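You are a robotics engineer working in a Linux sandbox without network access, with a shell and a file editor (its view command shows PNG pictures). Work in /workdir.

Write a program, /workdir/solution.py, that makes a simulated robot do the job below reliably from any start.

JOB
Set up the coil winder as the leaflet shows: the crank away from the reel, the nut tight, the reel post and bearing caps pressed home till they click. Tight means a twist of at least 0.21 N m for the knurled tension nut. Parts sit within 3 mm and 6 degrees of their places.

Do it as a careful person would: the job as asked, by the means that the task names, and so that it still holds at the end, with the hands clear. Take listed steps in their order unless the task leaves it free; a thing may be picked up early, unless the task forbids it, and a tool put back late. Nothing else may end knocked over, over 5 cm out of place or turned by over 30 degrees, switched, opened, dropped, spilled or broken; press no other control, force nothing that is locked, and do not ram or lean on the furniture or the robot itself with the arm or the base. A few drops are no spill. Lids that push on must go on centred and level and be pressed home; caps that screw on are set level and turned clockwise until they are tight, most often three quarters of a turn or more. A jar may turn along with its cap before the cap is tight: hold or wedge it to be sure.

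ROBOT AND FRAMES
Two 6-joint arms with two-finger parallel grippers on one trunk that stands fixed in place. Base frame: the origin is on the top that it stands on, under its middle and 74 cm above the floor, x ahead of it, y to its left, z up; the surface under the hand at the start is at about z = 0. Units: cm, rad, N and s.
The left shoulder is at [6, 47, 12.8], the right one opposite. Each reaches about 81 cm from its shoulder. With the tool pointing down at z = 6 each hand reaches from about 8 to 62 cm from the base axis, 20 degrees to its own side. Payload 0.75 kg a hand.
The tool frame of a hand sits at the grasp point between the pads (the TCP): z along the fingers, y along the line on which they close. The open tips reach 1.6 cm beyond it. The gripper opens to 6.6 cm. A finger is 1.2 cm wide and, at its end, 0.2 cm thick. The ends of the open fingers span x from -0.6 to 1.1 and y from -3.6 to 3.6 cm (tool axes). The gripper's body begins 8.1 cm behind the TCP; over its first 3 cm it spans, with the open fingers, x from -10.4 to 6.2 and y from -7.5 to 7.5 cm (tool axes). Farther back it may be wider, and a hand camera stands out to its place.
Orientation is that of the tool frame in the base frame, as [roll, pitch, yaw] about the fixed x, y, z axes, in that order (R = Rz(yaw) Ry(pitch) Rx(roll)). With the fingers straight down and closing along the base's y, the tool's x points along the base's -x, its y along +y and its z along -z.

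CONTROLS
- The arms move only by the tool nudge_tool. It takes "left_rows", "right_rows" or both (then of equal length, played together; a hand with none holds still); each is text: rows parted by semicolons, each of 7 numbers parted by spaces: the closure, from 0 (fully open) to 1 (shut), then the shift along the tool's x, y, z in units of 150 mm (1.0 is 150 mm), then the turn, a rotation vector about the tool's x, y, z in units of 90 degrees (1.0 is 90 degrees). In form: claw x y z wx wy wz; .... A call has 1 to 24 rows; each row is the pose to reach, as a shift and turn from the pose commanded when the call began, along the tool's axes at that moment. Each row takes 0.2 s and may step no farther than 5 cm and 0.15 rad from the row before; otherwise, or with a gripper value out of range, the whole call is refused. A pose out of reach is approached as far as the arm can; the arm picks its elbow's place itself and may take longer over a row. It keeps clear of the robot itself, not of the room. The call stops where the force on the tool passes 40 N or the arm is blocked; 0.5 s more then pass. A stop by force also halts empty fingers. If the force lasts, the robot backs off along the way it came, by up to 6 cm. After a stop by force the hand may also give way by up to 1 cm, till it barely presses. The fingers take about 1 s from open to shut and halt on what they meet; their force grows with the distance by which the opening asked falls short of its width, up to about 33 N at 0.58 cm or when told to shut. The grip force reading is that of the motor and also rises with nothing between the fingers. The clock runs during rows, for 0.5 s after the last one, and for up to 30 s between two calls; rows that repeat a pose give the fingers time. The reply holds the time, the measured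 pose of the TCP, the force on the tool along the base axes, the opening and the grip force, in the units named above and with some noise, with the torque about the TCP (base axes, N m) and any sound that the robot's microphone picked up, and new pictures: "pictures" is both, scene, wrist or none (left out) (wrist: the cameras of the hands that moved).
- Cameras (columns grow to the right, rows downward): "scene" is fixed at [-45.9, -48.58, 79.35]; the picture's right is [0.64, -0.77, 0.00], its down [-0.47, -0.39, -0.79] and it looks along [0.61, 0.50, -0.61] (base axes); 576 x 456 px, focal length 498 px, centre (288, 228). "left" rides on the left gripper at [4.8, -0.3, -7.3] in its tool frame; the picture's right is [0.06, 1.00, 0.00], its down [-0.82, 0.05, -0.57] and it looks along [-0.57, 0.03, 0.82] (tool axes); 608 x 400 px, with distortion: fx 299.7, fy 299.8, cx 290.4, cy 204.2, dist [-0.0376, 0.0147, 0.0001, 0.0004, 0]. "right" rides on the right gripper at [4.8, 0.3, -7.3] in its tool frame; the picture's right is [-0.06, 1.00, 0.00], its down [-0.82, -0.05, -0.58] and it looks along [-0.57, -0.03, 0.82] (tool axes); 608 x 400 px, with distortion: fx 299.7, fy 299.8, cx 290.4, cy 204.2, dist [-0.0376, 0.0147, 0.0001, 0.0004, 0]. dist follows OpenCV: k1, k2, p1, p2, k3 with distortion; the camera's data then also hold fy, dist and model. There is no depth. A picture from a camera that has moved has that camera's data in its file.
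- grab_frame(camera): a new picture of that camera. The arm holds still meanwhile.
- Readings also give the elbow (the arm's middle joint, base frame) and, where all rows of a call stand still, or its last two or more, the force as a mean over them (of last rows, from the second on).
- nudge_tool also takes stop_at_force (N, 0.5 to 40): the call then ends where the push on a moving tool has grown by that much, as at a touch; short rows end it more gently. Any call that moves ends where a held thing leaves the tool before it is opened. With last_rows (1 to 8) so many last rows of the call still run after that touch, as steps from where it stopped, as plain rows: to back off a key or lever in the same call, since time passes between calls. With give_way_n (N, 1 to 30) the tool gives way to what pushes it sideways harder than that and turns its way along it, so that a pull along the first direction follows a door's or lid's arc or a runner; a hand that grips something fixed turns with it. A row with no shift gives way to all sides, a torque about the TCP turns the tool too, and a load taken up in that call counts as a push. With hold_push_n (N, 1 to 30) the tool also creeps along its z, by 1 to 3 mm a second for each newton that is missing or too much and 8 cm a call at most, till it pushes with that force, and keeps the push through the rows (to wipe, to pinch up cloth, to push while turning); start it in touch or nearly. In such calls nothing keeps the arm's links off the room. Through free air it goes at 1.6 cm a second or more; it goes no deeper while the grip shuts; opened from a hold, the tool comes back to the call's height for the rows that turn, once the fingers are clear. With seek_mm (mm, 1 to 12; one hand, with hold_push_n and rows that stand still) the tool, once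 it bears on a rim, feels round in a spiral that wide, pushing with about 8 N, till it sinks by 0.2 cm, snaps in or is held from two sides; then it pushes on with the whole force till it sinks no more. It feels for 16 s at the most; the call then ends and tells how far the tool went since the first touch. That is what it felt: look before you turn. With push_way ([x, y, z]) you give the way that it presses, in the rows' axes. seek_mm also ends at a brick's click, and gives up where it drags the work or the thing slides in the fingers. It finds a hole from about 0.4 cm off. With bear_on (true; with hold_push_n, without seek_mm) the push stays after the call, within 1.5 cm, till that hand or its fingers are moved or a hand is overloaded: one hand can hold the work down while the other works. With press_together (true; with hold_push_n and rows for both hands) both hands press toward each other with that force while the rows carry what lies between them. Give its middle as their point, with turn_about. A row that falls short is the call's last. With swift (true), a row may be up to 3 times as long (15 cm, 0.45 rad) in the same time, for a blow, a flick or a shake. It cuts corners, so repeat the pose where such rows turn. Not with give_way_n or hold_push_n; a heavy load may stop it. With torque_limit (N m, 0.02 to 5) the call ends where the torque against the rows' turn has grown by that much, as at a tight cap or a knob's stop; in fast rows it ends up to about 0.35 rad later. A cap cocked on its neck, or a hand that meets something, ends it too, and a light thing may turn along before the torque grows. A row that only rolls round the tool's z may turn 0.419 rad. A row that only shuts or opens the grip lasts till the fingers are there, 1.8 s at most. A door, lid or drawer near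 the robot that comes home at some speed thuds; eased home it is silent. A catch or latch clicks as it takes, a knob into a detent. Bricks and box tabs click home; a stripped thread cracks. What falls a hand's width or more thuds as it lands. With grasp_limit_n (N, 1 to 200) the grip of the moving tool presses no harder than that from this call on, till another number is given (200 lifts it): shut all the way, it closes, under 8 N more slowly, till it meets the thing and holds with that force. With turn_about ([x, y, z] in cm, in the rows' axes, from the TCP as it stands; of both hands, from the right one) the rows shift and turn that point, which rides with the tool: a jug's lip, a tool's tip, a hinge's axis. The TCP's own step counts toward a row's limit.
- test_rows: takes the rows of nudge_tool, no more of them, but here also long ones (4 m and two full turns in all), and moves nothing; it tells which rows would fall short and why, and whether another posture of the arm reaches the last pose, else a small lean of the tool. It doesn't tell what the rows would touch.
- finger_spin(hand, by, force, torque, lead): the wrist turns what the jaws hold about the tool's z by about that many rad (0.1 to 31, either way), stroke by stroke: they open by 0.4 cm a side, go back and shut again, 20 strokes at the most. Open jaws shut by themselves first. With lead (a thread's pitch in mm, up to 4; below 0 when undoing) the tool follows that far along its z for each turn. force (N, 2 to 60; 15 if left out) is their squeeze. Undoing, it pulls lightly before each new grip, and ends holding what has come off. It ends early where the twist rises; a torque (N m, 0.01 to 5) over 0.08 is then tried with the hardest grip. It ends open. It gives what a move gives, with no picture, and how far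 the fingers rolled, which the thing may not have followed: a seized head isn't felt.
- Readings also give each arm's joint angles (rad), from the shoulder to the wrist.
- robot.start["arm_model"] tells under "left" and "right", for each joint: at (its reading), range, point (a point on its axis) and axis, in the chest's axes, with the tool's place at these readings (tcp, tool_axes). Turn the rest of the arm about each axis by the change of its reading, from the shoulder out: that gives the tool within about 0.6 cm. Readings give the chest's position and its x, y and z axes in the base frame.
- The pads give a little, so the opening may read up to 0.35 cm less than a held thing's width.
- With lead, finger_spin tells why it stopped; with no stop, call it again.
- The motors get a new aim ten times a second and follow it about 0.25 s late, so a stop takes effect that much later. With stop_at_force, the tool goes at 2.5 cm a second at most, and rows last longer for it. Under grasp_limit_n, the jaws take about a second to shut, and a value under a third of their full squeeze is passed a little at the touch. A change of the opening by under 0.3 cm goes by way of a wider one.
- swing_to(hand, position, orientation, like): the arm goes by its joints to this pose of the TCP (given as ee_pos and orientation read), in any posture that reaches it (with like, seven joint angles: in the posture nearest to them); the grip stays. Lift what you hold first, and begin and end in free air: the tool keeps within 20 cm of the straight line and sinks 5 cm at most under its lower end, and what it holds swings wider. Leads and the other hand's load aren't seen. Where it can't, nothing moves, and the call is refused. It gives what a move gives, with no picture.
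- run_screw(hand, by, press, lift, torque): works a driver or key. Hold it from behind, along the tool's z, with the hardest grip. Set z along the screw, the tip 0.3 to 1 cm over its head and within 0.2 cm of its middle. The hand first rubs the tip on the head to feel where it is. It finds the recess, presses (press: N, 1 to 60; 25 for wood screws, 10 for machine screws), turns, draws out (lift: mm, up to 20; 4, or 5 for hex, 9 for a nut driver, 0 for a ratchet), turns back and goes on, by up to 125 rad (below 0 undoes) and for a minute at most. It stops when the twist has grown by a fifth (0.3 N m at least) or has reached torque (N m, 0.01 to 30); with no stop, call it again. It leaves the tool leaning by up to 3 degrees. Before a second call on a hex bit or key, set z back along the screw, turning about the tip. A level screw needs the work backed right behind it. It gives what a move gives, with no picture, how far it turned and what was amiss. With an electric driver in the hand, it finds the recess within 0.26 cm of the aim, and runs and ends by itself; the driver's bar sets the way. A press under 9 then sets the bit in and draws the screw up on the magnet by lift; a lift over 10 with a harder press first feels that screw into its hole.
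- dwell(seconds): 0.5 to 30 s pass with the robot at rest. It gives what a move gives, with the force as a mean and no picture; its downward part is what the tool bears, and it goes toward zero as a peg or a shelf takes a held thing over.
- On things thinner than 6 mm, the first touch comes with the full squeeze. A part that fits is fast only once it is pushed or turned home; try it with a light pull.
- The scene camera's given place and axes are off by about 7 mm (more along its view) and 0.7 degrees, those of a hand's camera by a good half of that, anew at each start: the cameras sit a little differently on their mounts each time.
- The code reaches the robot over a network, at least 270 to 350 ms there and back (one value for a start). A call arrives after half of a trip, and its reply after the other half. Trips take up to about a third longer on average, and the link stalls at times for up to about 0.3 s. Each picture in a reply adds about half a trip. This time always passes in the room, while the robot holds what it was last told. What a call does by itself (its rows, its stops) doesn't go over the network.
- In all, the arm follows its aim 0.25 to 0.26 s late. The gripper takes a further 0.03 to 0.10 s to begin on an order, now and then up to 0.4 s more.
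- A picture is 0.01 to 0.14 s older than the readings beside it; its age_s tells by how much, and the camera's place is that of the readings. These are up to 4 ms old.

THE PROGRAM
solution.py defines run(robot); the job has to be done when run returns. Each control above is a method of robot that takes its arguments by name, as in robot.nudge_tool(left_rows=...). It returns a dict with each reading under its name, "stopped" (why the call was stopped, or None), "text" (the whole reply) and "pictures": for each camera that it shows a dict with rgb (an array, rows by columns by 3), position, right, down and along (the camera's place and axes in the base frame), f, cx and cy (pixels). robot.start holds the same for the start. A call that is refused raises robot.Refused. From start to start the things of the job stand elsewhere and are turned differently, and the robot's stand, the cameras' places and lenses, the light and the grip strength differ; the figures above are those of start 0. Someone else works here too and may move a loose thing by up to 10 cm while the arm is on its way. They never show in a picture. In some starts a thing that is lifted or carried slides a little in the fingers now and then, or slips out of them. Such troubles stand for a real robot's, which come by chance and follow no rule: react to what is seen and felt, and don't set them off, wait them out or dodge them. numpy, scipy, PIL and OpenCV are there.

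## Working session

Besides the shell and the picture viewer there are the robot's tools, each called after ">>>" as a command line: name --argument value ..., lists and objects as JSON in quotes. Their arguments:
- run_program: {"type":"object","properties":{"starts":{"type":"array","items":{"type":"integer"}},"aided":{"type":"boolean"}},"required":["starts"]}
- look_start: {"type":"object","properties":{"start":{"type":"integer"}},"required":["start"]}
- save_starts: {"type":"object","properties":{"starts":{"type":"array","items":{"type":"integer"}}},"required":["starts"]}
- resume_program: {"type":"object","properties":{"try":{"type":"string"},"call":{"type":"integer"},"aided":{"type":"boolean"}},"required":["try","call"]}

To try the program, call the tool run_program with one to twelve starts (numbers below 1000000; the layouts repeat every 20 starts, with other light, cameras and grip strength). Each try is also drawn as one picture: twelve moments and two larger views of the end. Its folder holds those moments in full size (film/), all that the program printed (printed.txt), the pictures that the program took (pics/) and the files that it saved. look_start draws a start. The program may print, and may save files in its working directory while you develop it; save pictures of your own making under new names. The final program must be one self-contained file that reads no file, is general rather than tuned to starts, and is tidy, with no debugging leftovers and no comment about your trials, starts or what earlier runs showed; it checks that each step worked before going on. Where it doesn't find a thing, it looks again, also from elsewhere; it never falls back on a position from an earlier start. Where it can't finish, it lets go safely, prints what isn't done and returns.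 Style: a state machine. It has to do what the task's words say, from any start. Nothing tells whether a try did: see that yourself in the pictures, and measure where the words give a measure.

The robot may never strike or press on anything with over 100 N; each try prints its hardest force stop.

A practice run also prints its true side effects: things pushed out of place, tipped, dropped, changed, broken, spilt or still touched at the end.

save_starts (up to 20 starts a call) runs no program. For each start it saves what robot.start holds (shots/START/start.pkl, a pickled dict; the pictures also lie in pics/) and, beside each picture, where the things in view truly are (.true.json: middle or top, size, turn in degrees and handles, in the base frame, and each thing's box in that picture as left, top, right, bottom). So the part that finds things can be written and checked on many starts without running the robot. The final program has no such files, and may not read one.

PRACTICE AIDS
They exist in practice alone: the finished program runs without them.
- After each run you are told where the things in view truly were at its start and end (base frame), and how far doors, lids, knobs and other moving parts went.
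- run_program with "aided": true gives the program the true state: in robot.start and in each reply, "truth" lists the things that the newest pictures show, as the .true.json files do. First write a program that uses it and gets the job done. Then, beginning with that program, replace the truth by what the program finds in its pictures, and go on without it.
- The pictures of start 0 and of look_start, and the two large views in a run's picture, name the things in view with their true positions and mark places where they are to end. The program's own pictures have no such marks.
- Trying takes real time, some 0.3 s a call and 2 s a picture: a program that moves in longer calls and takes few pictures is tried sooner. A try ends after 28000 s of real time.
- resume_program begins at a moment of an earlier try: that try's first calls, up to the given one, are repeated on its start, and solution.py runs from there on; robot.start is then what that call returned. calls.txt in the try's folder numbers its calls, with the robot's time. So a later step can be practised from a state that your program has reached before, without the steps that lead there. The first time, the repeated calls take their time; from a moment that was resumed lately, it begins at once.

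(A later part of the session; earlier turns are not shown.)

```bash
cd /workdir && sed -n 900,1300p solution.py
```

```text
    def settle(self, pose, heights=(0.9, 0.55, 0.25, 0)):
        """Comes down on a pose in short steps, each making up for the error of the one before."""
        for height in heights:
            self.line(pose + height * Z)
            self.learn()

    def sink(self, pose, force, free_below=0.0):
        """Lowers the hand toward a pose, and beyond, till it bears on something; gives the height left."""
        force = max(force, 0.3 / (self.give() ** 2 @ self.STIFFNESS))
        height, stalls = self.tool.p[2] - pose.p[2], 0
        while stalls < 2 and height > -0.8:
            if stalls:
                self.follow(self.joints_for(pose + (height - 0.08) * Z) + force * self.give())
            else:
                self.line(pose + (height - (0.85 if 1 < height < free_below else 0.3)) * Z, step=0.4)
            height, before = self.tool.p[2] - pose.p[2], height
            stalls = stalls + 1 if before - height < 0.08 else 0
        return height

    def learn(self):
        """Takes part of the error left by a move in free air into the next ones."""
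        self.bias = np.clip(self.bias + 0.5 * (self.goal - self.q), -0.04, 0.04)

    def grip(self, opening, **options):
        """Moves the fingers alone."""
        self.opening_asked = opening
        self.send([self.aim] * 2, **options)

    def grips(self, width):
        return -0.45 < self.opening - width < 0.15

    def swing(self, q):
        """Goes to joint angles by an absolute order, after which the motors' aim is known again."""
        self.goal, self.bias, self.aim_known = q, np.zeros(6), True
        self.aim = self.model.chain(q + self.lead(q, 0 * q))[0]
        like = np.zeros(7)
        like[self.model.joints] = q
        self.read(self.robot.swing_to(hand=self.name, position=self.aim.p.tolist(), like=like.tolist(),
                                      orientation=Rotation.from_matrix(self.aim.R).as_euler("xyz").tolist()))

    def look(self):
        if self.name not in (self.reply.get("pictures") or {}):
            self.send([self.aim], picture=True)
        return View(self, self.reply["pictures"].pop(self.name)["rgb"], self.q, self.opening)


# ----------------------------------------------------------------------- keeping clear of things

PLATE_BODY = block(PLATE_HALF, -PLATE_TOP, 0)
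# The empty rack and the mandrel's cradle, in the frame of the plate that they are screwed down with.
RACK = block((5.0, 7.3), -PLATE_TOP, -0.55, (7.55, 25.5))
CRADLE = [block((1.8, 6.4), -PLATE_TOP, -1.9, (6.0, -25.5))]
CRADLE += [block((1.8, 0.7), -PLATE_TOP, 0.9, (6.0, y)) for y in (-19.8, -31.2)]
IN_CRADLE = Pose([6.0, -25.5, 0.6], rot(90 * DEG * X))
# The robot's camera mast: its foot, and the pole that leans back from it.
MAST = [(turned((5.2, 0), (5.2, 11)), Pose()), (turned((3.6, 0), (3.6, 52)), Pose([0, 0, 8], rot(-18 * DEG * Y)))]
ARM_FOOT = [turned((10.6, 0), (10.6, 2.2)), turned((7.0, 0), (7.0, 17))]
# The room round a shoulder that the robot itself keeps the hand out of.
GUARDED = turned((9.4, -13), (9.4, -5.4))


def hand_spheres(opening):
    """Spheres (x, y, z, radius) that cover the hand, with a margin, in the tool's frame."""
    spheres = []
    for back in (0, 0.4, 0.8, 1.3, 1.9, 2.6, 3.4, 4.3, 5.3, 6.6, 8.2):
        spread, radius = min(back, 6.6), 0.06 + 0.07 * back
        for x in np.linspace(-0.15 - 0.39 * spread, 0.92 + 0.28 * spread, 3):
            for y in (radius, 0.2 + 0.42 * spread):
                spheres += [(x, side * (opening / 2 + y), 1.6 - back, radius) for side in (-1, 1)]
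    spheres += [(x, y, -9.5, 2.2) for x in (-2.3, 1.2) for y in np.linspace(-6.6, 6.6, 7)]
    spheres += [(x, y, -12.2, 3.2) for x in (-6, -10) for y in (-1, 1)]
    spheres += [(4.8, 0, -7.6, 2.4), (3, 0, -8.5, 1.5), (0, 0, -13, 4.5), (0, 0, -17, 4.8), (0, 0, -20, 4.8)]
    return np.array(spheres)


def part_spheres(solid):
    points = np.vstack([piece.corners[::3 if piece.is_round else 1] for piece in solid.pieces])
    return np.c_[np.vstack([points, (points + solid.middle) / 2]), np.full(2 * len(points), 0.1)]


def placed(poses, spheres):
    """Centres of spheres as carried by each of the poses."""
    return spheres[:, :3] @ np.swapaxes(poses.R, -1, -2) + poses.p[..., None, :]


class Bench:
    """What is known to be on the bench. `leeway` is taken off the hand's margins where a part is hemmed in."""

    def __init__(self, arms):
        self.pose, self.clutter, self.parts, self.phantoms = None, Clutter(), [], []
        self.leeway = 0.0
        self.others = MAST + [(piece, Pose(arm.model.shoulder * [1, 1, 0])) for arm in arms for piece in ARM_FOOT]

    def missing(self):
        return [kind for kind in KINDS if sum(part.kind is kind for part in self.parts) < kind.count]

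    def loose(self):
        return [part for part in self.parts if not part.fitted]

    def obstacles(self, skip):
        fixed = [(piece, self.pose) for piece in [PLATE_BODY, RACK] + CRADLE] if self.pose else []
        return self.others + fixed + [(piece, part.pose) for part in self.parts if part not in skip
                                      for piece in part.kind.solid.pieces]

    def floor(self, points):
        """The points on the bench top, the plate or the rack that lie under these."""
        local, height = self.pose.inv()(points), 0
        for piece in (PLATE_BODY, RACK):
            over = (abs(local - piece.middle) < piece.half)[..., :2].all(-1)
            height = np.where(over, 2 * piece.half[2], height)
        return points * [1, 1, 0] + height[..., None] * Z

    def gap(self, centres, radii, skip=(), enough=3.0):
        """For each set of spheres its least distance from anything but the bench top, up to `enough`."""
        least = np.where((centres[..., 2] < radii).any(-1), -1.0, enough)
        low, high = centres.min((0, 1)), centres.max((0, 1))
        for piece, pose in self.obstacles(skip):
            corners, margin = pose(piece.corners), enough + radii.max()
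            if (corners.min(0) < high + margin).all() and (corners.max(0) > low - margin).all():
                near = (centres[..., 2] - radii).min(0) < corners[:, 2].max() + enough
                distances = piece.distance(pose.inv()(centres[:, near])) - radii[near]
                least = np.minimum(least, distances.min(-1, initial=enough))
        return least

    def clearance(self, arm, q, spheres, skip=()):
        """The gap round an arm and its hand at each row of joint angles; negative where a row is NaN."""
        result, good = np.full(len(q), -9.0), ~np.isnan(q).any(-1)
        if good.any():
            model = arm.model
            _, joints, axes = model.chain(q[good] + model.errors[:6])
            elbow, wrist = joints[:, 2], joints[:, 4]
            heel = elbow - 5 * unit(np.cross(axes[:, 2], elbow - model.shoulder))
            links = np.stack([heel] + [elbow + (wrist - elbow) * share for share in np.arange(0, 1, 0.17)], 1)
            centres = np.concatenate([placed(model.tool(q[good]), spheres), links], 1)
            radii = np.r_[spheres[:, 3], 2.2, 5.5, 5, 4.5, 4, 4, 4]
            guard = GUARDED.distance(placed(model.chain(q[good])[0], spheres) - model.shoulder) - spheres[:, 3]
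            result[good] = np.min([self.gap(centres, radii, skip), (self.clutter.distance(centres) - radii).min(-1),
                                   (0.4 * guard + 0.1 * guard * abs(guard)).min(-1)], 0)
        return result + self.leeway

    def hider(self, subject):
        """A test for which points of `subject` the other things hide from a view."""
        def hidden(points, view):
            eye, inward = view.pose.p, self.pose.inv()
            result = np.any([piece.hides(inward(points + 0.02 * Z), inward(eye))
                             for piece in (PLATE_BODY, RACK)], 0)
            rays = unit(points - eye)
            for part in self.parts:
                close = norm(np.cross(rays, part.middle - eye)) < part.kind.solid.radius
                if part is not subject and close.any():
                    result[close] |= part.hides(points[close], eye)
            return result
        return hidden


def raised(arm, q, height, farthest):
    """Joint angles with the hand lifted to a height and drawn in, or pushed out, to suit it."""
    model = arm.model
    tool, points, _ = model.chain(q + model.errors[:6])
    wrist = points[4] - model.shoulder
    rise = wrist[2] + max(0, height - tool.p[2])
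    out = np.clip(norm(wrist[:2]), 29, min(farthest, math.sqrt(max((WRIST_REACH - 2) ** 2 - rise ** 2, 900))))
    bend = math.acos(min(1, math.hypot(out, rise) / ARM_LENGTH))
    shoulder, elbow = np.array([math.atan2(out, rise) - bend - 0.2, 2 * bend + 0.2]) - model.errors[1:3]
    pitch = np.clip(q[[1, 2, 4]].sum() - shoulder - elbow, 0.4, model.limits[4, 1] - 0.1)
    return np.array([q[0], shoulder, elbow, q[3], pitch, q[5]])


def route(bench, arm, start, goal, spheres, skip=()):
    """Rows of joint angles that take the hand from `start` to `goal` clear of everything; none if there is no way."""
    ends, best = np.array([start, goal]), (-1.0, [])
    room = bench.clearance(arm, ends, spheres, skip)
    above = arm.model.joints_for(arm.model.tool(ends) + 6 * Z)
    above = np.where(np.isnan(above), ends, above)
    detours = [[]] + [[first, raised(arm, first, *over), raised(arm, last, *over), last] for first, last in (ends, above)
                      for over in ((13, 60), (18, 60), (24, 60), (24, 40), (30, 32))]
    for detour in detours:
        legs = [(a, b) for a, b in itertools.pairwise([start, *detour, goal]) if b is goal or (a != b).any()]
        fine = np.vstack([arm.rows_between(a, b, 1.5) for a, b in legs])
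        along = np.cumsum(norm(np.diff(fine, axis=0, prepend=[start]) * [40, 40, 30, 20, 20, 4]))
        wanted = np.minimum(1.5, np.minimum(room[0] + 0.15 * along, room[1] + 0.15 * (along[-1] - along)) - 0.2)
        spare = (bench.clearance(arm, fine, spheres, skip) - wanted).min()
        if spare > best[0]:
            best = spare, [row for a, b in legs for row in arm.rows_between(a, b)]
        if spare >= 0:
            break
    return best[1]


# ---------------------------------------------------------------------------------- planning a move

LEANS = np.add.outer([0, 90, 180, 270], [0, 10, -10, 20, -20, 35, -35, 45]).ravel() * DEG
# Roomy, tight and shallow grips: the spare opening, how far the hand stays back, and the cost.
GRIPS = [(1.6, 0, 0), (0.7, 0, 0.7), (0.6, 0.45, 1.5)]
EASY_MOVE, EXTRA_MOVE = 3.0, 2.5
LIFT = 4.0
SIGHT = rot(-25 * DEG * Y) @ Z


@dataclass
class Move:
    """Takes a part from `source` to `target`, with the tool at `hold` in the part's frame."""
    part: Part
    arm: Arm
    source: Pose
    hold: Pose
    width: float
    opening: float
    cost: float
    target: Pose = None
    to_seat: bool = False


def cheapest(moves):
    return min(filter(None, moves), key=lambda move: move.cost, default=None)


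def workable(tools, slant=5.5 * DEG):
    """Which tool poses point down enough and close along a level line."""
    return (tools.R[..., 2, 2] < -math.cos(57 * DEG)) & (abs(tools.R[..., 2, 1]) < slant)


def hand_costs(bench, arm, tools, opening, lift, skip=()):
    """How awkward each tool pose is, counting the way up from it; infinite where it is impossible."""
    spheres = hand_spheres(opening)
    low, high = arm.model.joints_for(tools), arm.model.joints_for(tools + lift * Z)
    low[np.isnan(high)] = high[np.isnan(low)] = np.nan
    gap = np.minimum(bench.clearance(arm, low, spheres, skip), bench.clearance(arm, high, spheres, skip))
    stretch = norm(tools.p + lift * Z - HAND_LENGTH * tools.R[..., 2] - arm.model.shoulder)
    roll = np.maximum(abs(low[:, 5]), abs(high[:, 5]))
    bend = np.minimum(low[:, 4], high[:, 4])
    cost = 4 * np.exp(-gap / 0.3) - 0.2 * gap + 0.2 * np.maximum(stretch - 55, 0)
    cost += 0.8 * np.maximum(stretch - 57, 0)
    cost += 0.05 * roll + 2 * np.maximum(0.6 - bend, 0) + np.maximum(abs(low[:, 3]) - 1, 0) + arm.dislike(tools)
    possible = (gap > 0) & (stretch < WRIST_REACH - 0.9) & (roll < 2.85) & (abs(low[:, 3]) < 1.7)
    return np.where(possible & (bend > 0.3 - bench.leeway / 4), cost, np.inf)


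def lean_costs(tools):
    return 1.5 * np.arccos(np.clip(-tools.R[..., 2, 2], -1, 1)) + 8 * abs(tools.R[..., 2, 1])


def holds(kind, pose):
    """Ways to pinch a part: the poses that it may be taken to have, the tool's pose for each, and the width."""
    poses = pose @ kind.turnings
    if kind.reversible and abs(pose.R[2, 2]) < 0.99:
        poses = Pose.stack([*poses, *(poses @ Pose(kind.solid.height * Z, rot(math.pi * X)))])
    floor = pose(kind.solid.corners)[:, 2].min()
    for (height, direction, width), lean in itertools.product(kind.pinches, LEANS):
        axes = rot((direction - math.pi / 2) * Z) @ rot(lean * Y) @ TOOL_DOWN
        hold, spheres = Pose(height * Z - axes @ PAD, axes), hand_spheres(width)
        sources, body = poses[workable(poses @ hold, 25 * DEG if kind.turns == 2 else 5.5 * DEG)], spheres[:, 3] > 1
        if len(sources.p) and (kind.solid.distance(hold(spheres[body, :3])) > spheres[body, 3] + 0.5).all():
            tools = sources @ hold
            lowest = placed(tools, spheres[:12])[..., 2].min(-1, keepdims=True)
            yield sources, tools + np.maximum(floor + 0.13 - lowest, 0) * Z, width


def pickups(bench, arms, part, pose, skip=()):
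    """The best way to take a part from a pose for each arm, pinch and lean, cheapest first."""
    moves = []
    for (sources, tools, width), arm in itertools.product(holds(part.kind, pose), arms):
        options = []
        for spare, back, penalty in GRIPS:
            opening, hands = min(width + spare, FULL_OPENING), tools + -back * unit(tools.R[..., 2] * [1, 1, 0.01]) * [1, 1, 0]
            costs = penalty + lean_costs(hands) + hand_costs(bench, arm, hands, opening, LIFT, [part, *skip])
            k = costs.argmin()
            if costs[k] < np.inf:
                options.append(Move(part, arm, sources[k], sources[k].inv() @ hands[k], width, opening, costs[k]))
        moves += filter(None, [cheapest(options)])
    return sorted(moves, key=lambda move: move.cost)


def deliver(bench, moves, places, lift):
    """The cheapest of the pickups completed by one of the places, or None."""
    best = None
    for move in moves:
        if best and move.cost - 0.6 > best.cost:
            break
        targets = places[workable(places @ move.hold)]
        tools = targets @ move.hold
        askew = abs(np.cross(unit((tools.p - move.arm.model.shoulder) * [1, 1, 0]), tools.R[..., 1])[:, 2])
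        costs = move.cost + 0.4 * askew + lean_costs(tools) + hand_costs(
            bench, move.arm, tools, min(move.width + 0.9, FULL_OPENING), lift, [move.part])
        if costs.min(initial=np.inf) < (best.cost if best else np.inf):
            best = replace(move, cost=costs.min(), target=targets[costs.argmin()])
    return best


def free_spots(bench, part, up):
    """Level places between the arms, well apart and best first, with room for a part to rest."""
    radius = norm(part.kind.resting(up, (0, 0, 0))(part.kind.solid.corners)[:, :2]).max()
    spots = bench.floor(floor_grid(((8, -30), (41, 31)), 1.5).reshape(-1, 3))
    rims = bench.floor(spots[:, None] + circle(radius + 1.5, count=12))
    holes = bench.pose([(*hole, 0) for hole in (POST_SOCKET, *PIN_HOLES, *UPRIGHT_SOCKETS)])
    room = np.minimum(bench.clutter.distance(spots), norm(spots[:, None] - holes).min(1) - 0.5)
    for piece, pose in bench.obstacles([part]):
        room = np.where(spots[:, 2] < pose(piece.corners)[:, 2].max() - 0.2,
                        np.minimum(room, piece.distance(pose.inv()(spots + 0.4 * Z))), room)
    good = (room > radius + 1.5) & (rims[..., 2] == spots[:, 2:]).all(1)
    order = np.argsort(0.25 * norm(spots[:, :2] - [19, 0]) - np.minimum(room - radius, 4))
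    chosen = []
    for spot in spots[order[good[order]]]:
        if all(norm(spot - other) > 7 for other in chosen):
            chosen.append(spot)
    return chosen[:7]


def set_downs(bench, moves, part, ways=None):
    """Moves that put a part on a free spot, in so many of its ways to rest, upright first."""
    turnings = even_turns(36 if part.kind.turns > 2 else 2)
    for up in part.kind.ups[:ways] if moves else ():
        for spot in free_spots(bench, part, up):
            for yaws in np.arange(0, 360, 20).reshape(1 if up is Z else 6, -1) * DEG:
                places = Pose.stack([part.kind.resting(up, spot, yaw) for yaw in yaws])[:, None] @ turnings
                move = deliver(bench, moves, places, LIFT)
                if move:
                    yield move


def put_aside(bench, arms, part):
    """The move that takes a part out of another's way, or None."""
    move = cheapest(itertools.islice(set_downs(bench, pickups(bench, arms, part, part.pose), part), 4))
    return move and replace(move, cost=50)


def plan(bench, arms, part, step):
    """The next move toward a step's seat: straight there, to a free spot first, or a neighbour out of the way."""
    seat, lift = bench.pose @ step.seat @ part.kind.turnings, step.depth + 2
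    others = sorted(set(bench.loose()) - {part}, key=lambda other: norm(other.middle - part.middle))
    from_seat = [part.kind.solid.distance((seat[0].inv() @ other.pose)(other.kind.solid.inner)).min() for other in others]
    if min(from_seat, default=np.inf) < 0.5:
        return put_aside(bench, arms, others[np.argmin(from_seat)])
    moves = pickups(bench, arms, part, part.pose)
    best = deliver(bench, moves, seat, lift)
    best = best and replace(best, to_seat=True)
    roundabout = []
    for count, first in enumerate(set_downs(bench, moves, part)):
        if best and best.cost < EASY_MOVE + 0.8 * count:
            break
        second = deliver(bench, pickups(bench, arms, part, first.target), seat, lift)
        roundabout.append(first)
        best = cheapest([best, second and replace(first, cost=first.cost + EXTRA_MOVE + second.cost)])
    if roundabout and not best and min(from_seat, default=np.inf) < 3:
        best = put_aside(bench, arms, others[np.argmin(from_seat)])
    for first in sorted(roundabout, key=lambda move: move.cost + 5 * move.target.tilt):
        if not best and next(set_downs(bench, pickups(bench, arms, part, first.target), part, 1), None):
            best = replace(first, cost=30)
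    for other in others[:3]:
        if not best and len(pickups(bench, arms, part, part.pose, [other])) > len(moves):
            best = put_aside(bench, arms, other)
    return best


def viewpoints(bench, arms, point, distance, slant, count, attainable):
    """An arm, and tool poses from which its camera sees a point from different sides."""
    sides = np.arange(0, 360, 15) * DEG
    axes = rot(sides[:, None] * Z) @ TOOL_DOWN @ rot((25 * DEG - slant) * Y)
    options = []
    for arm in arms:
        tools = Pose(point - axes @ (arm.model.mount.p + distance * SIGHT), axes)
        costs, chosen, total = hand_costs(bench, arm, tools, FULL_OPENING, 1), [], 0
        while len(chosen) < count and costs.min() < 1.5 + len(chosen):
            k = costs.argmin()
            if attainable(arm, tools[k]):
                chosen.append(k)
                total += costs[k] - 10
                apart = abs(wrap(sides - sides[k]))
                costs = costs + np.where(apart < 0.6, np.inf, np.maximum(1.5 - apart, 0))
            costs[k] = np.inf
        chosen.sort(key=lambda k: arm.joints_for(tools[k])[5])
        options.append((total, arm, [tools[k] for k in chosen]))
    return min(options, key=lambda option: option[0])[1:]


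# -------------------------------------------------------------------------------- finding the parts

CELL = 1 / 3
LEVELS = 0.8 * np.arange(1, 10)
BENCH_AREA = ((-6, -62), (58, 62))
ON_FLOOR = np.array([1, 1, 0.004, 0.0005, 0.0005, 0.3])
IN_HAND = np.array([0.07, 0.07, 0.04, 0.007, 0.007, 0.007])


def floor_grid(area, cell=CELL):
    (x0, y0), (x1, y1) = area
    return np.stack(np.broadcast_arrays(np.arange(x0, x1, cell)[:, None], np.arange(y0, y1, cell), 0.0), -1)


def votes(views, colours, points, unseen=0.0):
    """For each colour the share of the views, near ones counting more, in which each point has it."""
    total, weight = np.float32(0.02 * unseen), np.float32(0.02)
    for view in views:
        local = view.local(points).astype(np.float32)
        pixels = view.lens.project(local).astype(np.float32)
        nearness = (sample(view.free, pixels) == 255) * (local[..., 2] > 2) * (900 / (local ** 2).sum(-1))
        total = total + nearness / 255 * np.array([sample(view.colours[colour], pixels) for colour in colours])
        weight = weight + nearness
    return total / weight
```

```bash
cd /workdir && sed -n 1300,1650p solution.py
```

```text
def template(kind, up):
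    """Level slices that are positive in a resting part and negative round it."""
    reach = math.ceil(kind.solid.radius + 1.5)
    grid = floor_grid(((-reach, -reach), (reach + CELL / 2, reach + CELL / 2))) + LEVELS[:, None, None, None] * Z
    inside = kind.solid.distance(kind.resting(up, (0, 0, 0)).inv()(grid)) < 0.05
    inside = inside[inside.any((1, 2))]
    around = np.array([abs(CELL * ndimage.distance_transform_edt(~level) - 1) < 0.5 for level in inside])
    return (inside / inside.sum() - 0.8 * around / around.sum()).astype(np.float32)


def guesses(kind, up, agreed, floor, vacant, most):
    """Poses in which a part may rest, from where the views agree on its colour."""
    slices = template(kind, up)
    middle = np.subtract(slices.shape[1:], 1) / 2
    yaws = np.arange(0, 1 if kind.turns > 2 and up is Z else 180, 12)
    for flip in (0,) if kind.reversible or abs(up[2]) == 1 else (0, 180):
        turns = [cv2.getRotationMatrix2D(middle, float(yaw + flip), 1) for yaw in yaws]
        scores = np.array([sum(cv2.filter2D(level, -1, cv2.warpAffine(shape, turn, shape.shape))
                               for level, shape in zip(agreed, slices)) for turn in turns])
        best = scores.max(0) * vacant
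        peaks = np.argwhere((best == ndimage.maximum_filter(best, 7)) & (best > 0.1))
        for i, j in sorted(peaks, key=lambda peak: -best[tuple(peak)])[:most]:
            yield kind.resting(up, floor[i, j], (yaws[scores[:, i, j].argmax()] + flip) * DEG)


def views_of(bench, part, views, most=6, share=0.5):
    """The nearest views that show a good share of a part."""
    points, hidden = part.pose(part.kind.solid.inner), bench.hider(part)
    near = sorted(views, key=lambda view: norm(view.pose.p - part.middle))
    shown = (view for view in near if view.shows(points).mean() > share and hidden(points, view).mean() < 1 - share)
    return list(itertools.islice(shown, most))


def spill(part, view):
    """The share of the band round a part's outline that has the part's colour too."""
    corners = cv2.convexHull(view.project(part.corners).astype(np.float32))[:, 0]
    sides = np.roll(corners, -1, 0) - corners
    band = corners + sides * np.array([0.2, 0.5, 0.8])[:, None, None] + 4 * unit(sides)[:, ::-1] * [1, -1]
    return np.average(sample(view.colours[part.kind.colour], band).mean(0), weights=norm(sides) + 1e-6) / 255


def likeness(kind, fit, views):
    """From 0 to 1, how well both the edges and the colour of a fitted part agree with the views."""
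    share = votes(views, [kind.colour], fit.pose(kind.solid.inner)).mean()
    if kind.colour not in ("brass", "blue", "orange"):
        return float(fit.support * ramp(share, 0.03, 0.3))
    return float(fit.support * ramp(share, 0.1, 0.65) * (1 - np.mean([spill(Part(kind, fit.pose), view) for view in views])))


def best_fit(bench, part, views, spread=0.0, reaches=(6, 3, 2), sigma=ON_FLOOR, toll=0.0):
    """Fits a resting part from starts up to `spread` cm off, at a toll for each cm; gives its likeness and the fit."""
    steps = [np.zeros(6)]
    if spread:
        steps += [np.r_[shift, 0, 0, 0] for shift in circle(spread, count=6)]
        if part.kind.turns == 2 or part.pose.tilt > 0.5:
            steps += [np.r_[0, 0, 0, 0, 0, spread * turn] for turn in (-0.8, -0.4, 0.4, 0.8)]
    fits = [fit_shape(part.kind.solid, Pose(part.middle).moved(step) @ Pose(-part.middle) @ part.pose,
                      views, sigma, reaches, bench.hider(part)) for step in steps]
    return max(((likeness(part.kind, fit, views), fit) for fit in fits),
               key=lambda pair: pair[0] - toll * norm(pair[1].pose.p - part.pose.p))


def floor_sigma(part):
    """How a resting part may differ from its pose, as far as a view from above can tell."""
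    return ON_FLOOR * [1, 1, 1, 1, 1, 0.001 if part.kind.turns > 2 and part.pose.tilt < 0.5 else 1]


def in_hand(part, view, toll):
    """The fit of a part in the fingers; it is taken to have slid only where that fits better by `toll`."""
    options = []
    for slide, way in itertools.product(np.arange(-0.75, 2.6, 0.25), (view.tool.R[:, 2], -Z)):
        sigma = IN_HAND * [1, 1, 2 if slide else 1, 1, 1, 1]
        axes = turn_onto(view.tool.R[:, 2], way) @ view.tool.R
        fit = fit_shape(part.kind.solid, part.pose + slide * way, [view], sigma, (6, 3, 2, 2), axes=axes)
        options.append((fit.support - toll * bool(slide), fit))
    return max(options, key=lambda option: option[0])[1]


def covered(views, floor):
    """Where hardly a view shows the bare bench or plate."""
    return votes(views, ["wood", "green"], floor).sum(0) < 0.25


def overlap(part, other):
    inner = other.pose.inv()(part.pose(part.kind.solid.inner))
    return (other.kind.solid.distance(inner) < 0).mean() > 0.08


def find_parts(bench, views, area, likely):
    """Adds the missing parts that the views show within an area: first the plain ones, then the doubtful.

    `likely` lists kinds with poses off the floor that are tried as well.
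    """
    floor, colours = bench.floor(floor_grid(area)), list({kind.colour for kind in bench.missing()})
    agreed = dict(zip(colours, np.stack([votes(views, colours, floor + height * Z) for height in LEVELS], 1)))
    bulk = CELL * ndimage.distance_transform_edt(covered(views, floor)) > 4
    beside_bulk = CELL * ndimage.distance_transform_edt(~bulk) > 4
    for most, spread, least in ((5, 0, 0.68), (12, 0.5, 0.52)):
        vacant = beside_bulk & (bench.gap((floor + 0.9 * Z).reshape(-1, 1, 3), np.zeros(1)) > 0).reshape(bulk.shape)
        vacant &= bench.clutter.distance(floor + 14 * Z) > 0
        tries = [Part(kind, pose) for kind in bench.missing() for up in kind.ups
                 for pose in guesses(kind, up, agreed[kind.colour], floor, vacant, most)]
        found = []
        for part in tries + [Part(kind, pose, 0.15) for kind, pose in likely if kind in bench.missing()]:
            near = views_of(bench, part, views)
            if len(near) > 1:
                score, fit = best_fit(bench, part, near)
                if spread and score > 0.22:
                    score, fit = best_fit(bench, part, near, spread)
                doubts = sum(overlap(phantom, Part(part.kind, fit.pose)) for phantom in bench.phantoms)
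                found.append(Part(part.kind, fit.pose, score + part.likeness - 0.04 * doubts))
        for part in sorted(found, key=lambda part: -part.likeness):
            if part.likeness > least and part.kind in bench.missing() and not any(
                    overlap(part, other) or overlap(other, part) for other in bench.parts):
                bench.parts.append(part)


def bare_wood(bench, view):
    """A copy of a view with the known things blanked out and only broad patches counted as wood."""
    view = copy.copy(view)
    view.colours = {"wood": cv2.morphologyEx(view.colours["wood"], cv2.MORPH_OPEN, np.ones((7, 7)))}
    view.free = view.free.copy()
    for piece, pose in bench.obstacles(()):
        corners = view.local(pose(piece.corners))
        if corners[:, 2].min() > 1:
            outline = cv2.convexHull(view.lens.project(corners).round().astype(np.int32))
            cv2.fillPoly(view.free, [outline], 0)
            cv2.polylines(view.free, [outline], True, 0, 9)
    return view


class Clutter:
    """The room that the leaflet, the wall and other things may fill, carved out of the survey's views."""
    STEP, AREA = 0.5, ((19, -74), (66, 74))

    def __init__(self):
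        self.field = None

    def carve(self, bench, views):
        """Takes away the room that the views show to be empty or to be filled by known things."""
        views = [bare_wood(bench, view) for view in views]
        floor, heights = floor_grid(self.AREA, self.STEP), np.arange(0, 32, self.STEP)
        filled = votes(views, ["wood"], floor, unseen=1)[0] < 0.25
        labels = ndimage.label(filled)[0]
        filled &= np.bincount(labels.ravel())[labels] > 30
        leaflet, top = self.leaflet_top(filled, floor, bench.pose.p[1]), np.zeros(filled.shape)
        for height in heights:
            filled[filled] = votes(views, ["wood"], floor[filled] + height * Z)[0] < 0.25
            top += self.STEP * filled
        empty = heights >= np.where(leaflet > 0, leaflet, top)[..., None]
        field = (self.STEP * (ndimage.distance_transform_edt(empty) - 0.5)).astype(np.float32)
        self.field = field if self.field is None else np.maximum(self.field, field)

    @staticmethod
    def leaflet_top(filled, floor, middle):
        """The height of the leaflet, which leans back from a straight foot behind the plate; zero beside it."""
        front = floor[filled.argmax(0), np.arange(filled.shape[1]), :2].astype(np.float32)
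        aside = abs(front[:, 1] - middle)
        along, point = cv2.fitLine(front[aside < 16], cv2.DIST_L1, 0, 0.01, 0.01).reshape(2, 2)
        back = np.sign(along[1]) * np.array([along[1], -along[0]])
        foot = front[(abs((front - point) @ back) < 0.8) & (aside < 28) & filled.any(0)] @ along
        if len(foot) < 50:
            return np.zeros(filled.shape)
        within = abs(floor[..., :2] @ along - (foot.min() + foot.max()) / 2) < np.ptp(foot) / 2 + 0.5
        return within * np.clip(0.8 + 1.85 * (floor[..., :2] - point) @ back, 0, 28)

    def distance(self, points):
        if self.field is None:
            return np.full(points.shape[:-1], np.inf)
        cells = (points - np.r_[self.AREA[0], 0]) / self.STEP
        return ndimage.map_coordinates(self.field, np.moveaxis(cells, -1, 0), order=1, mode="nearest")


# ------------------------------------------------------------------- going about and looking around

# Places of the left hand for its survey, mirrored for the right: distance and azimuth from the
# shoulder, and the hand's turn from that azimuth (degrees).
SURVEY = [(28, -10, 60), (22, -30, 120), (34, -40, 90), (34, -50, 60), (40, -50, 35), (28, -30, 20),
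          (34, -60, 10), (28, -60, -30), (34, -60, -60), (34, -60, -90), (28, -40, -120), (24, -10, -120)]
# Attitudes in which it calibrates on the plate: turn, pitch and roll (degrees), and the camera's height.
CALIBRATION = [(-130, 0, 0, 19), (-80, -15, 12, 24), (-40, 0, -15, 19), (0, -20, 0, 25),
               (-15, 0, 0, 18), (30, 0, 15, 20), (80, -15, -12, 24), (130, 0, 0, 19)]
PLAIN, DOUBTFUL, ABSENT = 0.68, 0.45, 0.25


def around(point, reach):
    return point[:2] - reach, point[:2] + reach


class Crew:
    """Both arms, taking turns at the bench."""

    def __init__(self, robot):
        self.arms = [Arm(robot, "right"), Arm(robot, "left")]
        self.bench, self.overview = Bench(self.arms), []

    def travel(self, arm, q, **options):
        spheres, skip = hand_spheres(max(arm.opening, options.get("opening", 0))), []
        if arm.load:
            load, skip = part_spheres(arm.load.kind.solid), [arm.load]
            spheres = np.vstack([spheres, np.c_[arm.held(load[:, :3]), load[:, 3]]])
        for stops in ([arm.goal, q], [arm.goal, arm.joints_for(arm.parking), q]):
            legs = [route(self.bench, arm, *ends, spheres, skip) for ends in itertools.pairwise(stops)]
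            if all(legs):
                arm.bias = np.zeros(6)
                return arm.follow(np.vstack(legs), **options)
        raise Setback(f"the {arm.name} arm has no clear way")

    def park(self, but=None):
        for arm in self.arms:
            if arm is not but and norm(arm.tool.p - arm.parking.p) > 4:
                self.travel(arm, arm.joints_for(arm.parking))

    def attainable(self, arm, tool, opening=FULL_OPENING, drop=0.0):
        """Whether a hand can get over a pose and come down on it; near its shoulder the robot is asked, too."""
        parking, last = arm.joints_for(arm.parking), arm.joints_for(Pose.stack([tool + drop * Z, tool]))
        way = route(self.bench, arm, parking, last[0], hand_spheres(opening))
        allowed = bool(way)
        if way and norm((tool.p - arm.model.shoulder)[:2]) < 26:
            self.park()
            if arm.opening_asked != opening:
                arm.grip(opening)
            allowed = arm.allows(np.vstack([way, last]))
        if not allowed:
            arm.shunned.append((tool, REFUSED))
        return allowed

    def view_from(self, arm, pose, **options):
        self.park(but=arm)
        self.travel(arm, arm.joints_for(pose), rest=2, picture=True, **options)
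        return arm.look()

    def survey(self, arm, turn=0.0):
        """Views of an arm's half of the bench."""
        views = []
        for distance, azimuth, yaw in np.array(SURVEY) * [1, arm.side * DEG, arm.side * DEG]:
            place = arm.model.shoulder * [1, 1, 0] + rot(azimuth * Z) @ [distance, 0, 24]
            views.append(self.view_from(arm, Pose(place, rot((azimuth + yaw + turn) * Z) @ TOOL_DOWN),
                                        opening=FULL_OPENING))
        return views

    def plate_views(self, arm, middle):
        """Views of the plate with every joint of the wrist in many positions."""
        views = []
        for yaw, pitch, roll, height in np.array(CALIBRATION) * [arm.side * DEG, DEG, arm.side * DEG, 1]:
            for aside in range(6, 20):
                point = middle + arm.side * aside * Y
                way = point - arm.model.shoulder
                axes = rot((math.atan2(way[1], way[0]) + yaw) * Z) @ rot(-pitch * Y) @ rot(roll * X) @ TOOL_DOWN
                sight = axes @ [-0.3, 0, 0.95]
                pose = Pose(point + sight * height / sight[2] - axes @ arm.model.mount.p, axes)
                if not np.isnan(arm.model.joints_for(Pose.stack([pose, pose + 1.5 * unit(way * [1, 1, 0])]))).any():
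                    views.append(self.view_from(arm, pose, opening=FULL_OPENING))
                    break
        return views

    def plate_sightings(self, views, near):
        guesses_by_view = [(view, search_plate([view], near)) for view in views]
        fits = [(view, fit_shape(PLATE, guess, [view], FREE, (20, 12, 6, 3, 2)))
                for view, guess in guesses_by_view if guess]
        return [sighting(view, self.bench, fit) for view, fit in fits if fit.support > 0.7]

    def learn_wood(self, views):
        """Takes each camera's colour of the bench top as its reference."""
        points = self.bench.floor(floor_grid(((5, -50), (42, 50)), 1))
        points = points[points[..., 2] == 0]
        for arm in self.arms:
            seen = [sample(view.image, view.project(points))[view.shows(points)] for view in views if view.arm is arm]
            arm.wood = np.median(tones(np.vstack(seen)), 0)

    def views_round(self, point, distance, slant, count):
        arm, tools = viewpoints(self.bench, self.arms, point, distance, slant, count, self.attainable)
        return [self.view_from(arm, tool, opening=FULL_OPENING) for tool in tools]

    def view_before(self, arm, part, tool, opening):
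        """A steep view of a part, with the hand turned much as in the pose `tool` and drawn back from it."""
        sight = tool.R @ SIGHT
        steeper = rot(max(math.acos(-sight[2]) - 33 * DEG, 0) * unit(np.cross(Z, sight))) @ tool.R
        tools = Pose.stack([Pose(part.middle - axes @ (arm.model.mount.p + distance * SIGHT), axes)
                            for axes in (steeper, tool.R) for distance in (12, 13.5, 15, 17, 19, 22)])
        q = arm.model.joints_for(tools) + 0 * arm.model.joints_for(tools + Z)
        clear = (self.bench.clearance(arm, q, hand_spheres(FULL_OPENING)) > 0.8) & (arm.dislike(tools) < REFUSED / 2)
        clear &= placed(tools, hand_spheres(FULL_OPENING)[:12])[..., 2].min(-1) > part.corners[:, 2].max() + 1
        for k in np.flatnonzero(clear):
            if self.attainable(arm, tools[k]):
                return self.view_from(arm, tools[k], opening=FULL_OPENING)
        return self.view_from(arm, tool + LIFT * Z, opening=opening)

    def forget_gone(self, views):
        """Takes the loose parts off the record that the views should show and do not."""
        for part in self.bench.loose():
            near = [view for view in views_of(self.bench, part, views, share=0.8) if norm(view.pose.p - part.middle) < 30]
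            if near and best_fit(self.bench, part, near, 0.4)[0] < ABSENT:
                self.bench.parts.remove(part)

    def look_for_parts(self, views, area, likely=()):
        self.forget_gone(views)
        if views and self.bench.missing():
            find_parts(self.bench, views, area, [(MANDREL, self.bench.pose @ IN_CRADLE), *likely])
            if any(self.bench.clutter.distance(part.corners).min() < 1 for part in self.bench.loose()):
                self.bench.clutter.carve(self.bench, self.overview)

    def examine(self, part):
        """Finds a part afresh from nearby; what cannot be found again was no part."""
        views = self.views_round(part.middle, 13 + part.kind.solid.radius, 30 * DEG, 3)
        if len(views) > 1:
            self.bench.parts.remove(part)
            known = list(self.bench.parts)
            self.look_for_parts(views, around(part.middle, 5 + part.kind.solid.radius))
            for found in set(self.bench.parts) - set(known):
                found.examined = True
            if not any(overlap(part, other) for other in self.bench.parts):
                self.bench.phantoms.append(part)
        part.examined = True

    def find_foot(self, post):
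        """Finds how the square foot under the post's flange is turned; tells whether that worked."""
        views = self.views_round(post.pose(0.8 * Z), 14, (56 if post.pose.tilt < 0.5 else 30) * DEG, 3)
        if not views:
            return False
        post.pose = best_fit(self.bench, post, views, 0.5)[1].pose
        hidden, inward = self.bench.hider(post), post.pose.inv()

        def not_foot(points, view):
            return hidden(points, view) | (inward(points)[:, 2] > 1.4)

        fits = [fit_shape(POST.solid, post.pose @ level_pose(0, 0, 0, yaw * DEG), views,
                          [0.03, 0.03, 0.03, 0.001, 0.001, 0.2], (4, 2, 2), not_foot, post.pose.R)
                for yaw in range(0, 90, 10)]
        best = max(fits, key=lambda fit: fit.support)
        post.pose = best.pose
        return best.support > DOUBTFUL


# -------------------------------------------------------------------------------- the state machine

# How far a part is shifted (x, y) and its rim is turned each time that it is offered to its seat.
TAPS = [(0, 0, 0), (0, 0, 0.06), (0.05, 0.07, -0.06), (0, 0, 0), (-0.1, 0.05, -0.06), (0.03, -0.12, 0.06),
        (0.15, 0, 0), (0, 0.17, 0.1), (-0.14, -0.12, -0.1)]
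NUT_TWIST, NUT_TIGHT = 0.35, 0.28
LIGHT_GRIP, HARD_GRIP = 12, 200
STROKE = np.linspace(2.7, -2.2, 7)
MOST_TRIES, MOST_PLANS = 30, 25
LOST_IN_HAND = 0.35


class Job:
    """Each state is a method that does its work, checks it, and returns the next state."""

    def __init__(self, robot):
```

```bash
cd /workdir && sed -n 1650,2020p solution.py
```

```text
    def __init__(self, robot):
        self.crew = Crew(robot)
        self.arms, self.bench = self.crew.arms, self.crew.bench
        self.steps, self.hints = list(LEAFLET), []
        self.move = self.seat = self.foot_seen = None
        self.tries = self.taps = self.surveys = self.nut_turns = 0

    @property
    def step(self):
        return self.steps[0]

    def count_try(self):
        self.tries += 1
        return self.tries <= MOST_TRIES

    def lift_from(self, point):
        """How far the hand must rise from a point to get a part free, which is farther out of the seat."""
        at_seat = self.move and norm((point - self.bench.pose(self.step.seat.p))[:2]) < 1.5
        return self.step.depth + 2 if at_seat else LIFT

    def calibrate(self):
        """Finds the plate, calibrates both arms on it, and maps the bench."""
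        if not self.count_try():
            return self.finish
        survey, sightings, plate = [], [], None
        for arm in self.arms:
            arm.swing(arm.joints_for(arm.parking))
        for arm in self.arms:
            wide = self.crew.survey(arm, 0.3 * math.sin(2 * (self.tries - 1)))
            plate = plate or search_plate(wide)
            if plate is None:
                self.arms.reverse()
                raise Setback("the base plate was not found")
            views = self.crew.plate_views(arm, plate.p)
            if not find_mount(arm, views + wide):
                raise Setback(f"the {arm.name} camera does not show its fingers")
            survey += wide + views
            for view in views:
                view.update()
            seen = max((self.crew.plate_sightings(views, plate @ level_pose(0, 0, 0, yaw)) for yaw in (0, math.pi)), key=len)
            if len(seen) < 5:
                raise Setback(f"the {arm.name} camera saw too little of the base plate")
            sightings += seen
            found = arm.model.tool(seen[0].q) @ arm.model.mount @ seen[0].pose
            plate = level_pose(*found.p[:2], PLATE_TOP, found.yaw)
        self.bench.pose = plate
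        calibrate(self.arms, sightings)
        for view in survey:
            view.update()
        self.crew.learn_wood(survey)
        self.crew.overview = survey
        self.crew.look_for_parts(survey, BENCH_AREA)
        self.bench.clutter.carve(self.bench, survey)
        self.tries = 0
        return self.choose

    def choose(self):
        """Plans the next move toward the leaflet's next step."""
        if not self.steps or not self.count_try():
            return self.finish
        if any(part.kind is NUT and part.fitted for part in self.bench.parts) and self.step.kind is NUT:
            return self.reach_nut
        for part in self.bench.loose():
            if part.likeness < PLAIN and not part.examined and part in self.bench.parts:
                self.crew.examine(part)
        parts = [part for part in self.bench.loose() if part.kind is self.step.kind]
        if not parts or (self.bench.missing() and (self.hints or self.surveys < 2)):
            return self.search
        self.hints = []
        if self.step.kind is POST and self.foot_seen is not parts[0]:
            if not self.crew.find_foot(parts[0]):
                return self.lose(parts[0])
            self.foot_seen = parts[0]
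        self.move = self.next_move(parts)
        if not self.move:
            print(f"No way was found to take the {self.step.kind.name}; looking again.")
            self.bench.phantoms.append(parts[0])
            self.bench.leeway = min(self.bench.leeway + 0.25, 0.5)
            return self.lose(parts[0])
        self.move.part.pose = self.move.source
        self.move.arm.shunned.append((self.move.source @ self.move.hold, TRIED))
        return self.look

    def next_move(self, parts):
        """The best of the planned moves that the hand can get to, or None."""
        for _ in range(MOST_PLANS):
            move = cheapest(plan(self.bench, self.arms, part, self.step) for part in parts)
            if not move or self.crew.attainable(move.arm, move.source @ move.hold, move.opening, LIFT):
                return move
        return None

    def lose(self, part):
        """Takes a part off the record, to be searched for round the place where it last was."""
        self.bench.parts.remove(part)
        self.hints = [(part.middle, 30, 20), (part.middle, 20, 11)]
        return self.choose

    def search(self):
        """Looks for missing parts, first round where they last were and then all over the bench."""
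        likely = [(self.step.kind, self.bench.pose @ self.step.seat)]
        if self.hints:
            point, distance, reach = self.hints.pop()
            views = self.crew.views_round(self.bench.floor(point) + Z, distance, 25 * DEG, 4)
            self.crew.look_for_parts(views, around(point, reach), likely)
        else:
            self.surveys += 1
            turn = 0.4 * math.sin(2 * self.surveys)
            self.crew.overview = [view for arm in self.arms for view in self.crew.survey(arm, turn)]
            self.crew.look_for_parts(self.crew.overview, BENCH_AREA, likely)
        return self.choose

    def look(self):
        """Locates the part from just above its grip; it or its neighbours may have been moved."""
        move, part = self.move, self.move.part
        view = self.crew.view_before(move.arm, part, part.pose @ move.hold, move.opening)
        score, fit = best_fit(self.bench, part, [view], 0.5, (10, 5, 2, 2), floor_sigma(part), 0.2)
        if score < DOUBTFUL:
            return self.lose(part)
        before, neighbours = part.corners, self.bench.loose()
        part.pose = fit.pose
        self.crew.forget_gone([view])
        self.hints = [(other.middle, 24, 14) for other in neighbours if other not in self.bench.parts]
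        if norm(part.corners - before).max() > 0.6:
            self.foot_seen = None
            return self.choose
        return self.choose if self.hints else self.pick

    def pick(self):
        """Puts the fingers round the part, sees that it is still between them, grips it and lifts it."""
        move, part, arm = self.move, self.move.part, self.move.arm
        tool = part.pose @ move.hold
        arm.grip(move.opening)
        self.crew.travel(arm, arm.joints_for(tool + (LIFT - 0.5) * Z), rest=2)
        for height in (2.2, 1.0, 0.5, 0.2, 0):
            arm.learn()
            arm.line(tool + height * Z, picture=not height)
            if norm(arm.tool.p - tool.p - height * Z) > 0.45 + 0.1 * height:
                self.lose(part)
                raise Setback(f"the fingers did not get round the {part.kind.name}")
        view = arm.look()
        score, fit = best_fit(self.bench, part, [view], 0, (8, 3, 2), floor_sigma(part) * [0.1, 0.1, 1, 1, 1, 0.1])
        if score < ABSENT:
            arm.rise(LIFT)
            return self.lose(part)
        arm.grip(move.width + 0.4)
        arm.grip(0)
        if not arm.grips(move.width):
            self.lose(part)
            raise Setback(f"the fingers did not close on the {part.kind.name}")
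        planned = move.hold.inv()
        arm.held = arm.gripped = planned.moved((arm.tool.inv() @ part.pose).minus(planned) * [1, 0, 1, 0, 1, 0])
        arm.load = part
        arm.rise(self.lift_from(part.pose.p))
        return self.carry

    def carry(self):
        """Brings the part over its place, and sees how it sits in the fingers and where the plate is."""
        move, part, arm = self.move, self.move.part, self.move.arm
        height = self.step.depth + 1.8 if move.to_seat else LIFT - 0.5
        view = self.crew.view_from(arm, move.target @ arm.held.inv() + height * Z)
        if arm.opening < EMPTY or (move.to_seat and not arm.grips(move.width)):
            raise Setback(f"the {part.kind.name} is not in the grip as it was")
        part.pose = view.tool @ arm.gripped
        expected, fit = view.tool @ arm.held, in_hand(part, view, 0.12 if self.taps % 3 == 1 else 0.22)
        if move.to_seat and fit.support < LOST_IN_HAND:
            raise Setback(f"the {part.kind.name} cannot be made out in the grip")
        part.pose, arm.held = fit.pose, view.tool.inv() @ fit.pose
        if norm(part.pose.p - expected.p) > 0.5 and self.count_try():
            return self.carry
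        arm.learn()
        if not move.to_seat:
            return self.set_down
        plate = fit_shape(PLATE, self.bench.pose, [view], [0.1, 0.1, 0.002, 1e-4, 1e-4, 1e-3], (6, 3, 2),
                          self.bench.hider(None))
        self.seat = plate.pose @ self.bench.pose.inv() @ move.target if plate.support > 0.7 else move.target
        return self.insert

    def set_down(self):
        move, arm = self.move, self.move.arm
        tool = move.target @ arm.held.inv()
        arm.settle(tool, (1.2, 0.7))
        height = arm.sink(tool, 2)
        self.release()
        self.foot_seen = None
        return self.choose

    def release(self):
        move, arm = self.move, self.move.arm
        arm.press(0)
        arm.grip(min(move.width + 0.8, FULL_OPENING))
        arm.load, move.part.pose = None, move.target
        arm.rise(max(LIFT, self.step.depth + 2 if move.to_seat else 0) - 0.2)

    def insert(self):
        """Offers the part to its seat and lets it slide down; where it meets the rim, it is offered anew."""
        part, arm, depth = self.move.part, self.move.arm, self.step.depth
        x, y, turn = TAPS[self.taps % len(TAPS)]
        yaw = turn / norm((part.corners - part.pose.p)[:, :2]).max()
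        tool = self.seat.moved(np.array([x, y, 0, 0, 0, yaw])) @ arm.held.inv()
        self.taps, arm.clicks = self.taps + 1, 0
        last_offer = self.taps % 3 == 0
        arm.settle(tool + (depth + 0.25) * Z)
        height = arm.sink(tool, 3, depth - 2.2)
        for force in (3, 5, 7):
            on_rim = height > depth - 0.12
            if height < 0.25 or arm.clicks > 0 or (on_rim and (force > 3 or not last_offer)):
                break
            arm.wiggle(force, 0.08 + 0.012 * force)
            height = arm.sink(tool, force, depth - 2.2)
        if height < min(0.75, depth - 0.4) or arm.clicks > 0:
            return self.press
        arm.press(0)
        arm.rise(max(depth + 1.5 - height, 1))
        if last_offer:
            arm.shunned.append((tool, 2 * TRIED))
            raise Setback(f"the {part.kind.name} did not go into its seat")
        return self.carry

    def press(self):
        """Presses the part home, till it clicks if it is one that does."""
        arm = self.move.arm
        arm.press(7)
        for force in (11, 15, 19, 24) if self.step.clicks else ():
            if arm.clicks > 0:
                break
            arm.wiggle(force, 0.08)
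        self.release()
        return self.check

    def check(self):
        """Looks whether the part sits in its seat."""
        move, part, arm = self.move, self.move.part, self.move.arm
        views = [self.crew.view_before(arm, part, move.target @ move.hold, arm.opening_asked)]
        for more in (True, False):
            score, fit = best_fit(self.bench, part, views, 0, (10, 5, 2, 2), [0.03, 0.03, 0.5, 0.02, 0.02, 0.02])
            miss = norm(fit.pose(part.kind.solid.middle) - part.middle)
            if score > DOUBTFUL and miss < 0.28:
                break
            if not more:
                return self.lose(part)
            views += self.crew.views_round(part.middle, 13 + part.kind.solid.radius, 45 * DEG, 2)
        if self.step.clicks and arm.clicks < 1:
            raise Setback(f"the {part.kind.name} did not click home")
        part.fitted = True
        return self.reach_nut if part.kind is NUT else self.advance

    def nut_grips(self, turns):
        """The joint angles with which the hand grips the nut, at turns about the post."""
        nut, arm = self.move.part, self.move.arm
        way = nut.pose.p - arm.model.shoulder
        axes = rot((math.atan2(way[1], way[0]) + np.array(turns))[..., None] * Z) @ TOOL_DOWN
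        return arm.joints_for(Pose(nut.pose.p + NUT.pinches[0][0] * Z - axes @ PAD, axes))

    def reach_nut(self):
        arm = self.move.arm
        above = arm.model.tool(self.nut_grips(STROKE[0])) + 3 * Z
        self.crew.park(but=arm)
        self.crew.travel(arm, arm.joints_for(above), opening=self.move.width + 1.4)
        return self.run_nut

    def holds_nut(self):
        nut, arm = self.move.part, self.move.arm
        return arm.grips(self.move.width) and norm((arm.tool(PAD) - nut.pose.p)[:2]) < 0.35

    def grip_nut(self, force):
        arm = self.move.arm
        arm.settle(arm.model.tool(self.nut_grips(STROKE[0])), (0.4, 0))
        arm.grip(0, grasp_limit_n=force)
        if not self.holds_nut():
            raise Setback("the fingers are not round the nut")

    def wind_back(self, turn):
        """Lets go of the nut at a turn of the hand, and goes back to the start of the stroke."""
        arm = self.move.arm
        arm.press(0)
        arm.grip(self.move.width + 1.4, grasp_limit_n=HARD_GRIP)
        arm.follow(self.nut_grips(np.linspace(turn, STROKE[0], 2 + int(3 * (STROKE[0] - turn)))), swift=True, rest=1)

    def run_nut(self):
        """Runs the nut down by one stroke in a light grip, or till it begins to resist."""
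        nut, arm = self.move.part, self.move.arm
        if self.nut_turns * NUT_PITCH > 2 * NUT_TRAVEL:
            print("The nut does not get tight.")
            return self.finish
        self.grip_nut(LIGHT_GRIP)
        for first, last in itertools.pairwise(STROKE):
            arm.follow(self.nut_grips(np.linspace(first, last, 7)[1:]))
            self.nut_turns += (first - last) / (2 * math.pi)
            nut.pose = self.move.target + min(self.nut_turns * NUT_PITCH, NUT_TRAVEL) * -Z
            resists = arm.twist_felt > 0.14 or not self.holds_nut()
            if resists:
                break
        self.wind_back(last)
        return self.tighten if resists or self.nut_turns * NUT_PITCH > NUT_TRAVEL else self.run_nut

    def tighten(self):
        """Twists the nut in the hardest grip, and feels whether it is tight."""
        arm = self.move.arm
        self.grip_nut(HARD_GRIP)
        start = arm.q[5]
        tight = arm.twist(NUT_TWIST) > NUT_TIGHT and self.holds_nut()
        if tight:
            arm.press(12)
        self.wind_back(STROKE[0] - abs(arm.q[5] - start))
        if not tight:
            return self.run_nut
        arm.rise(3.5)
        return self.advance

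    def advance(self):
        self.steps.pop(0)
        self.tries = self.taps = self.bench.leeway = 0
        for arm in self.arms:
            arm.shunned = []
        return self.choose

    def recover(self):
        """Gets the hands into free air after a setback; a part that is still held is sent to a free spot."""
        if not self.count_try():
            return self.finish
        for arm in self.arms:
            if arm.load and arm.opening < EMPTY:
                arm.load.pose = arm.tool @ arm.held
                self.lose(arm.load)
                arm.load = None
            if not arm.load and arm.opening_asked == 0:
                arm.grip(min(max(arm.opening + 0.5, self.move.opening), FULL_OPENING), grasp_limit_n=HARD_GRIP)
            if arm.tool.p[2] < 15:
                arm.rise(self.lift_from(arm.tool(PAD)))
            if not arm.aim_known:
                self.crew.travel(arm, arm.joints_for(arm.parking))
                arm.swing(arm.goal)
        if not self.crew.overview:
            return self.calibrate
        if not (self.move and self.move.arm.load):
            return self.choose
        move = replace(self.move, to_seat=False)
        self.move = next(set_downs(self.bench, [move], move.part), replace(move, target=move.source))
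        move.part.likeness, move.part.examined = 0.0, False
        return self.carry

    def finish(self):
        """Puts down what is still held and takes both hands clear."""
        for arm in self.arms:
            if arm.load:
                lowest = (arm.tool @ arm.held)(arm.load.kind.solid.corners)[:, 2].min()
                arm.load = None
                arm.sink(arm.tool + lowest * -Z, 2)
                arm.press(0)
                arm.grip(min(arm.opening + 1, FULL_OPENING))
                arm.rise(LIFT)
        self.crew.park()

    def report(self):
        if self.steps:
            print("Not done:", ", ".join(step.kind.name for step in self.steps))
        else:
            print("The coil winder is set up.")


def run(robot):
    job = Job(robot)
    state = job.calibrate
    while state:
        try:
            state = state()
        except (Setback, robot.Refused) as setback:
            print(f"Setback in state {state.__name__}: {setback}")
            state = None if state == job.finish else job.recover
    job.report()
```

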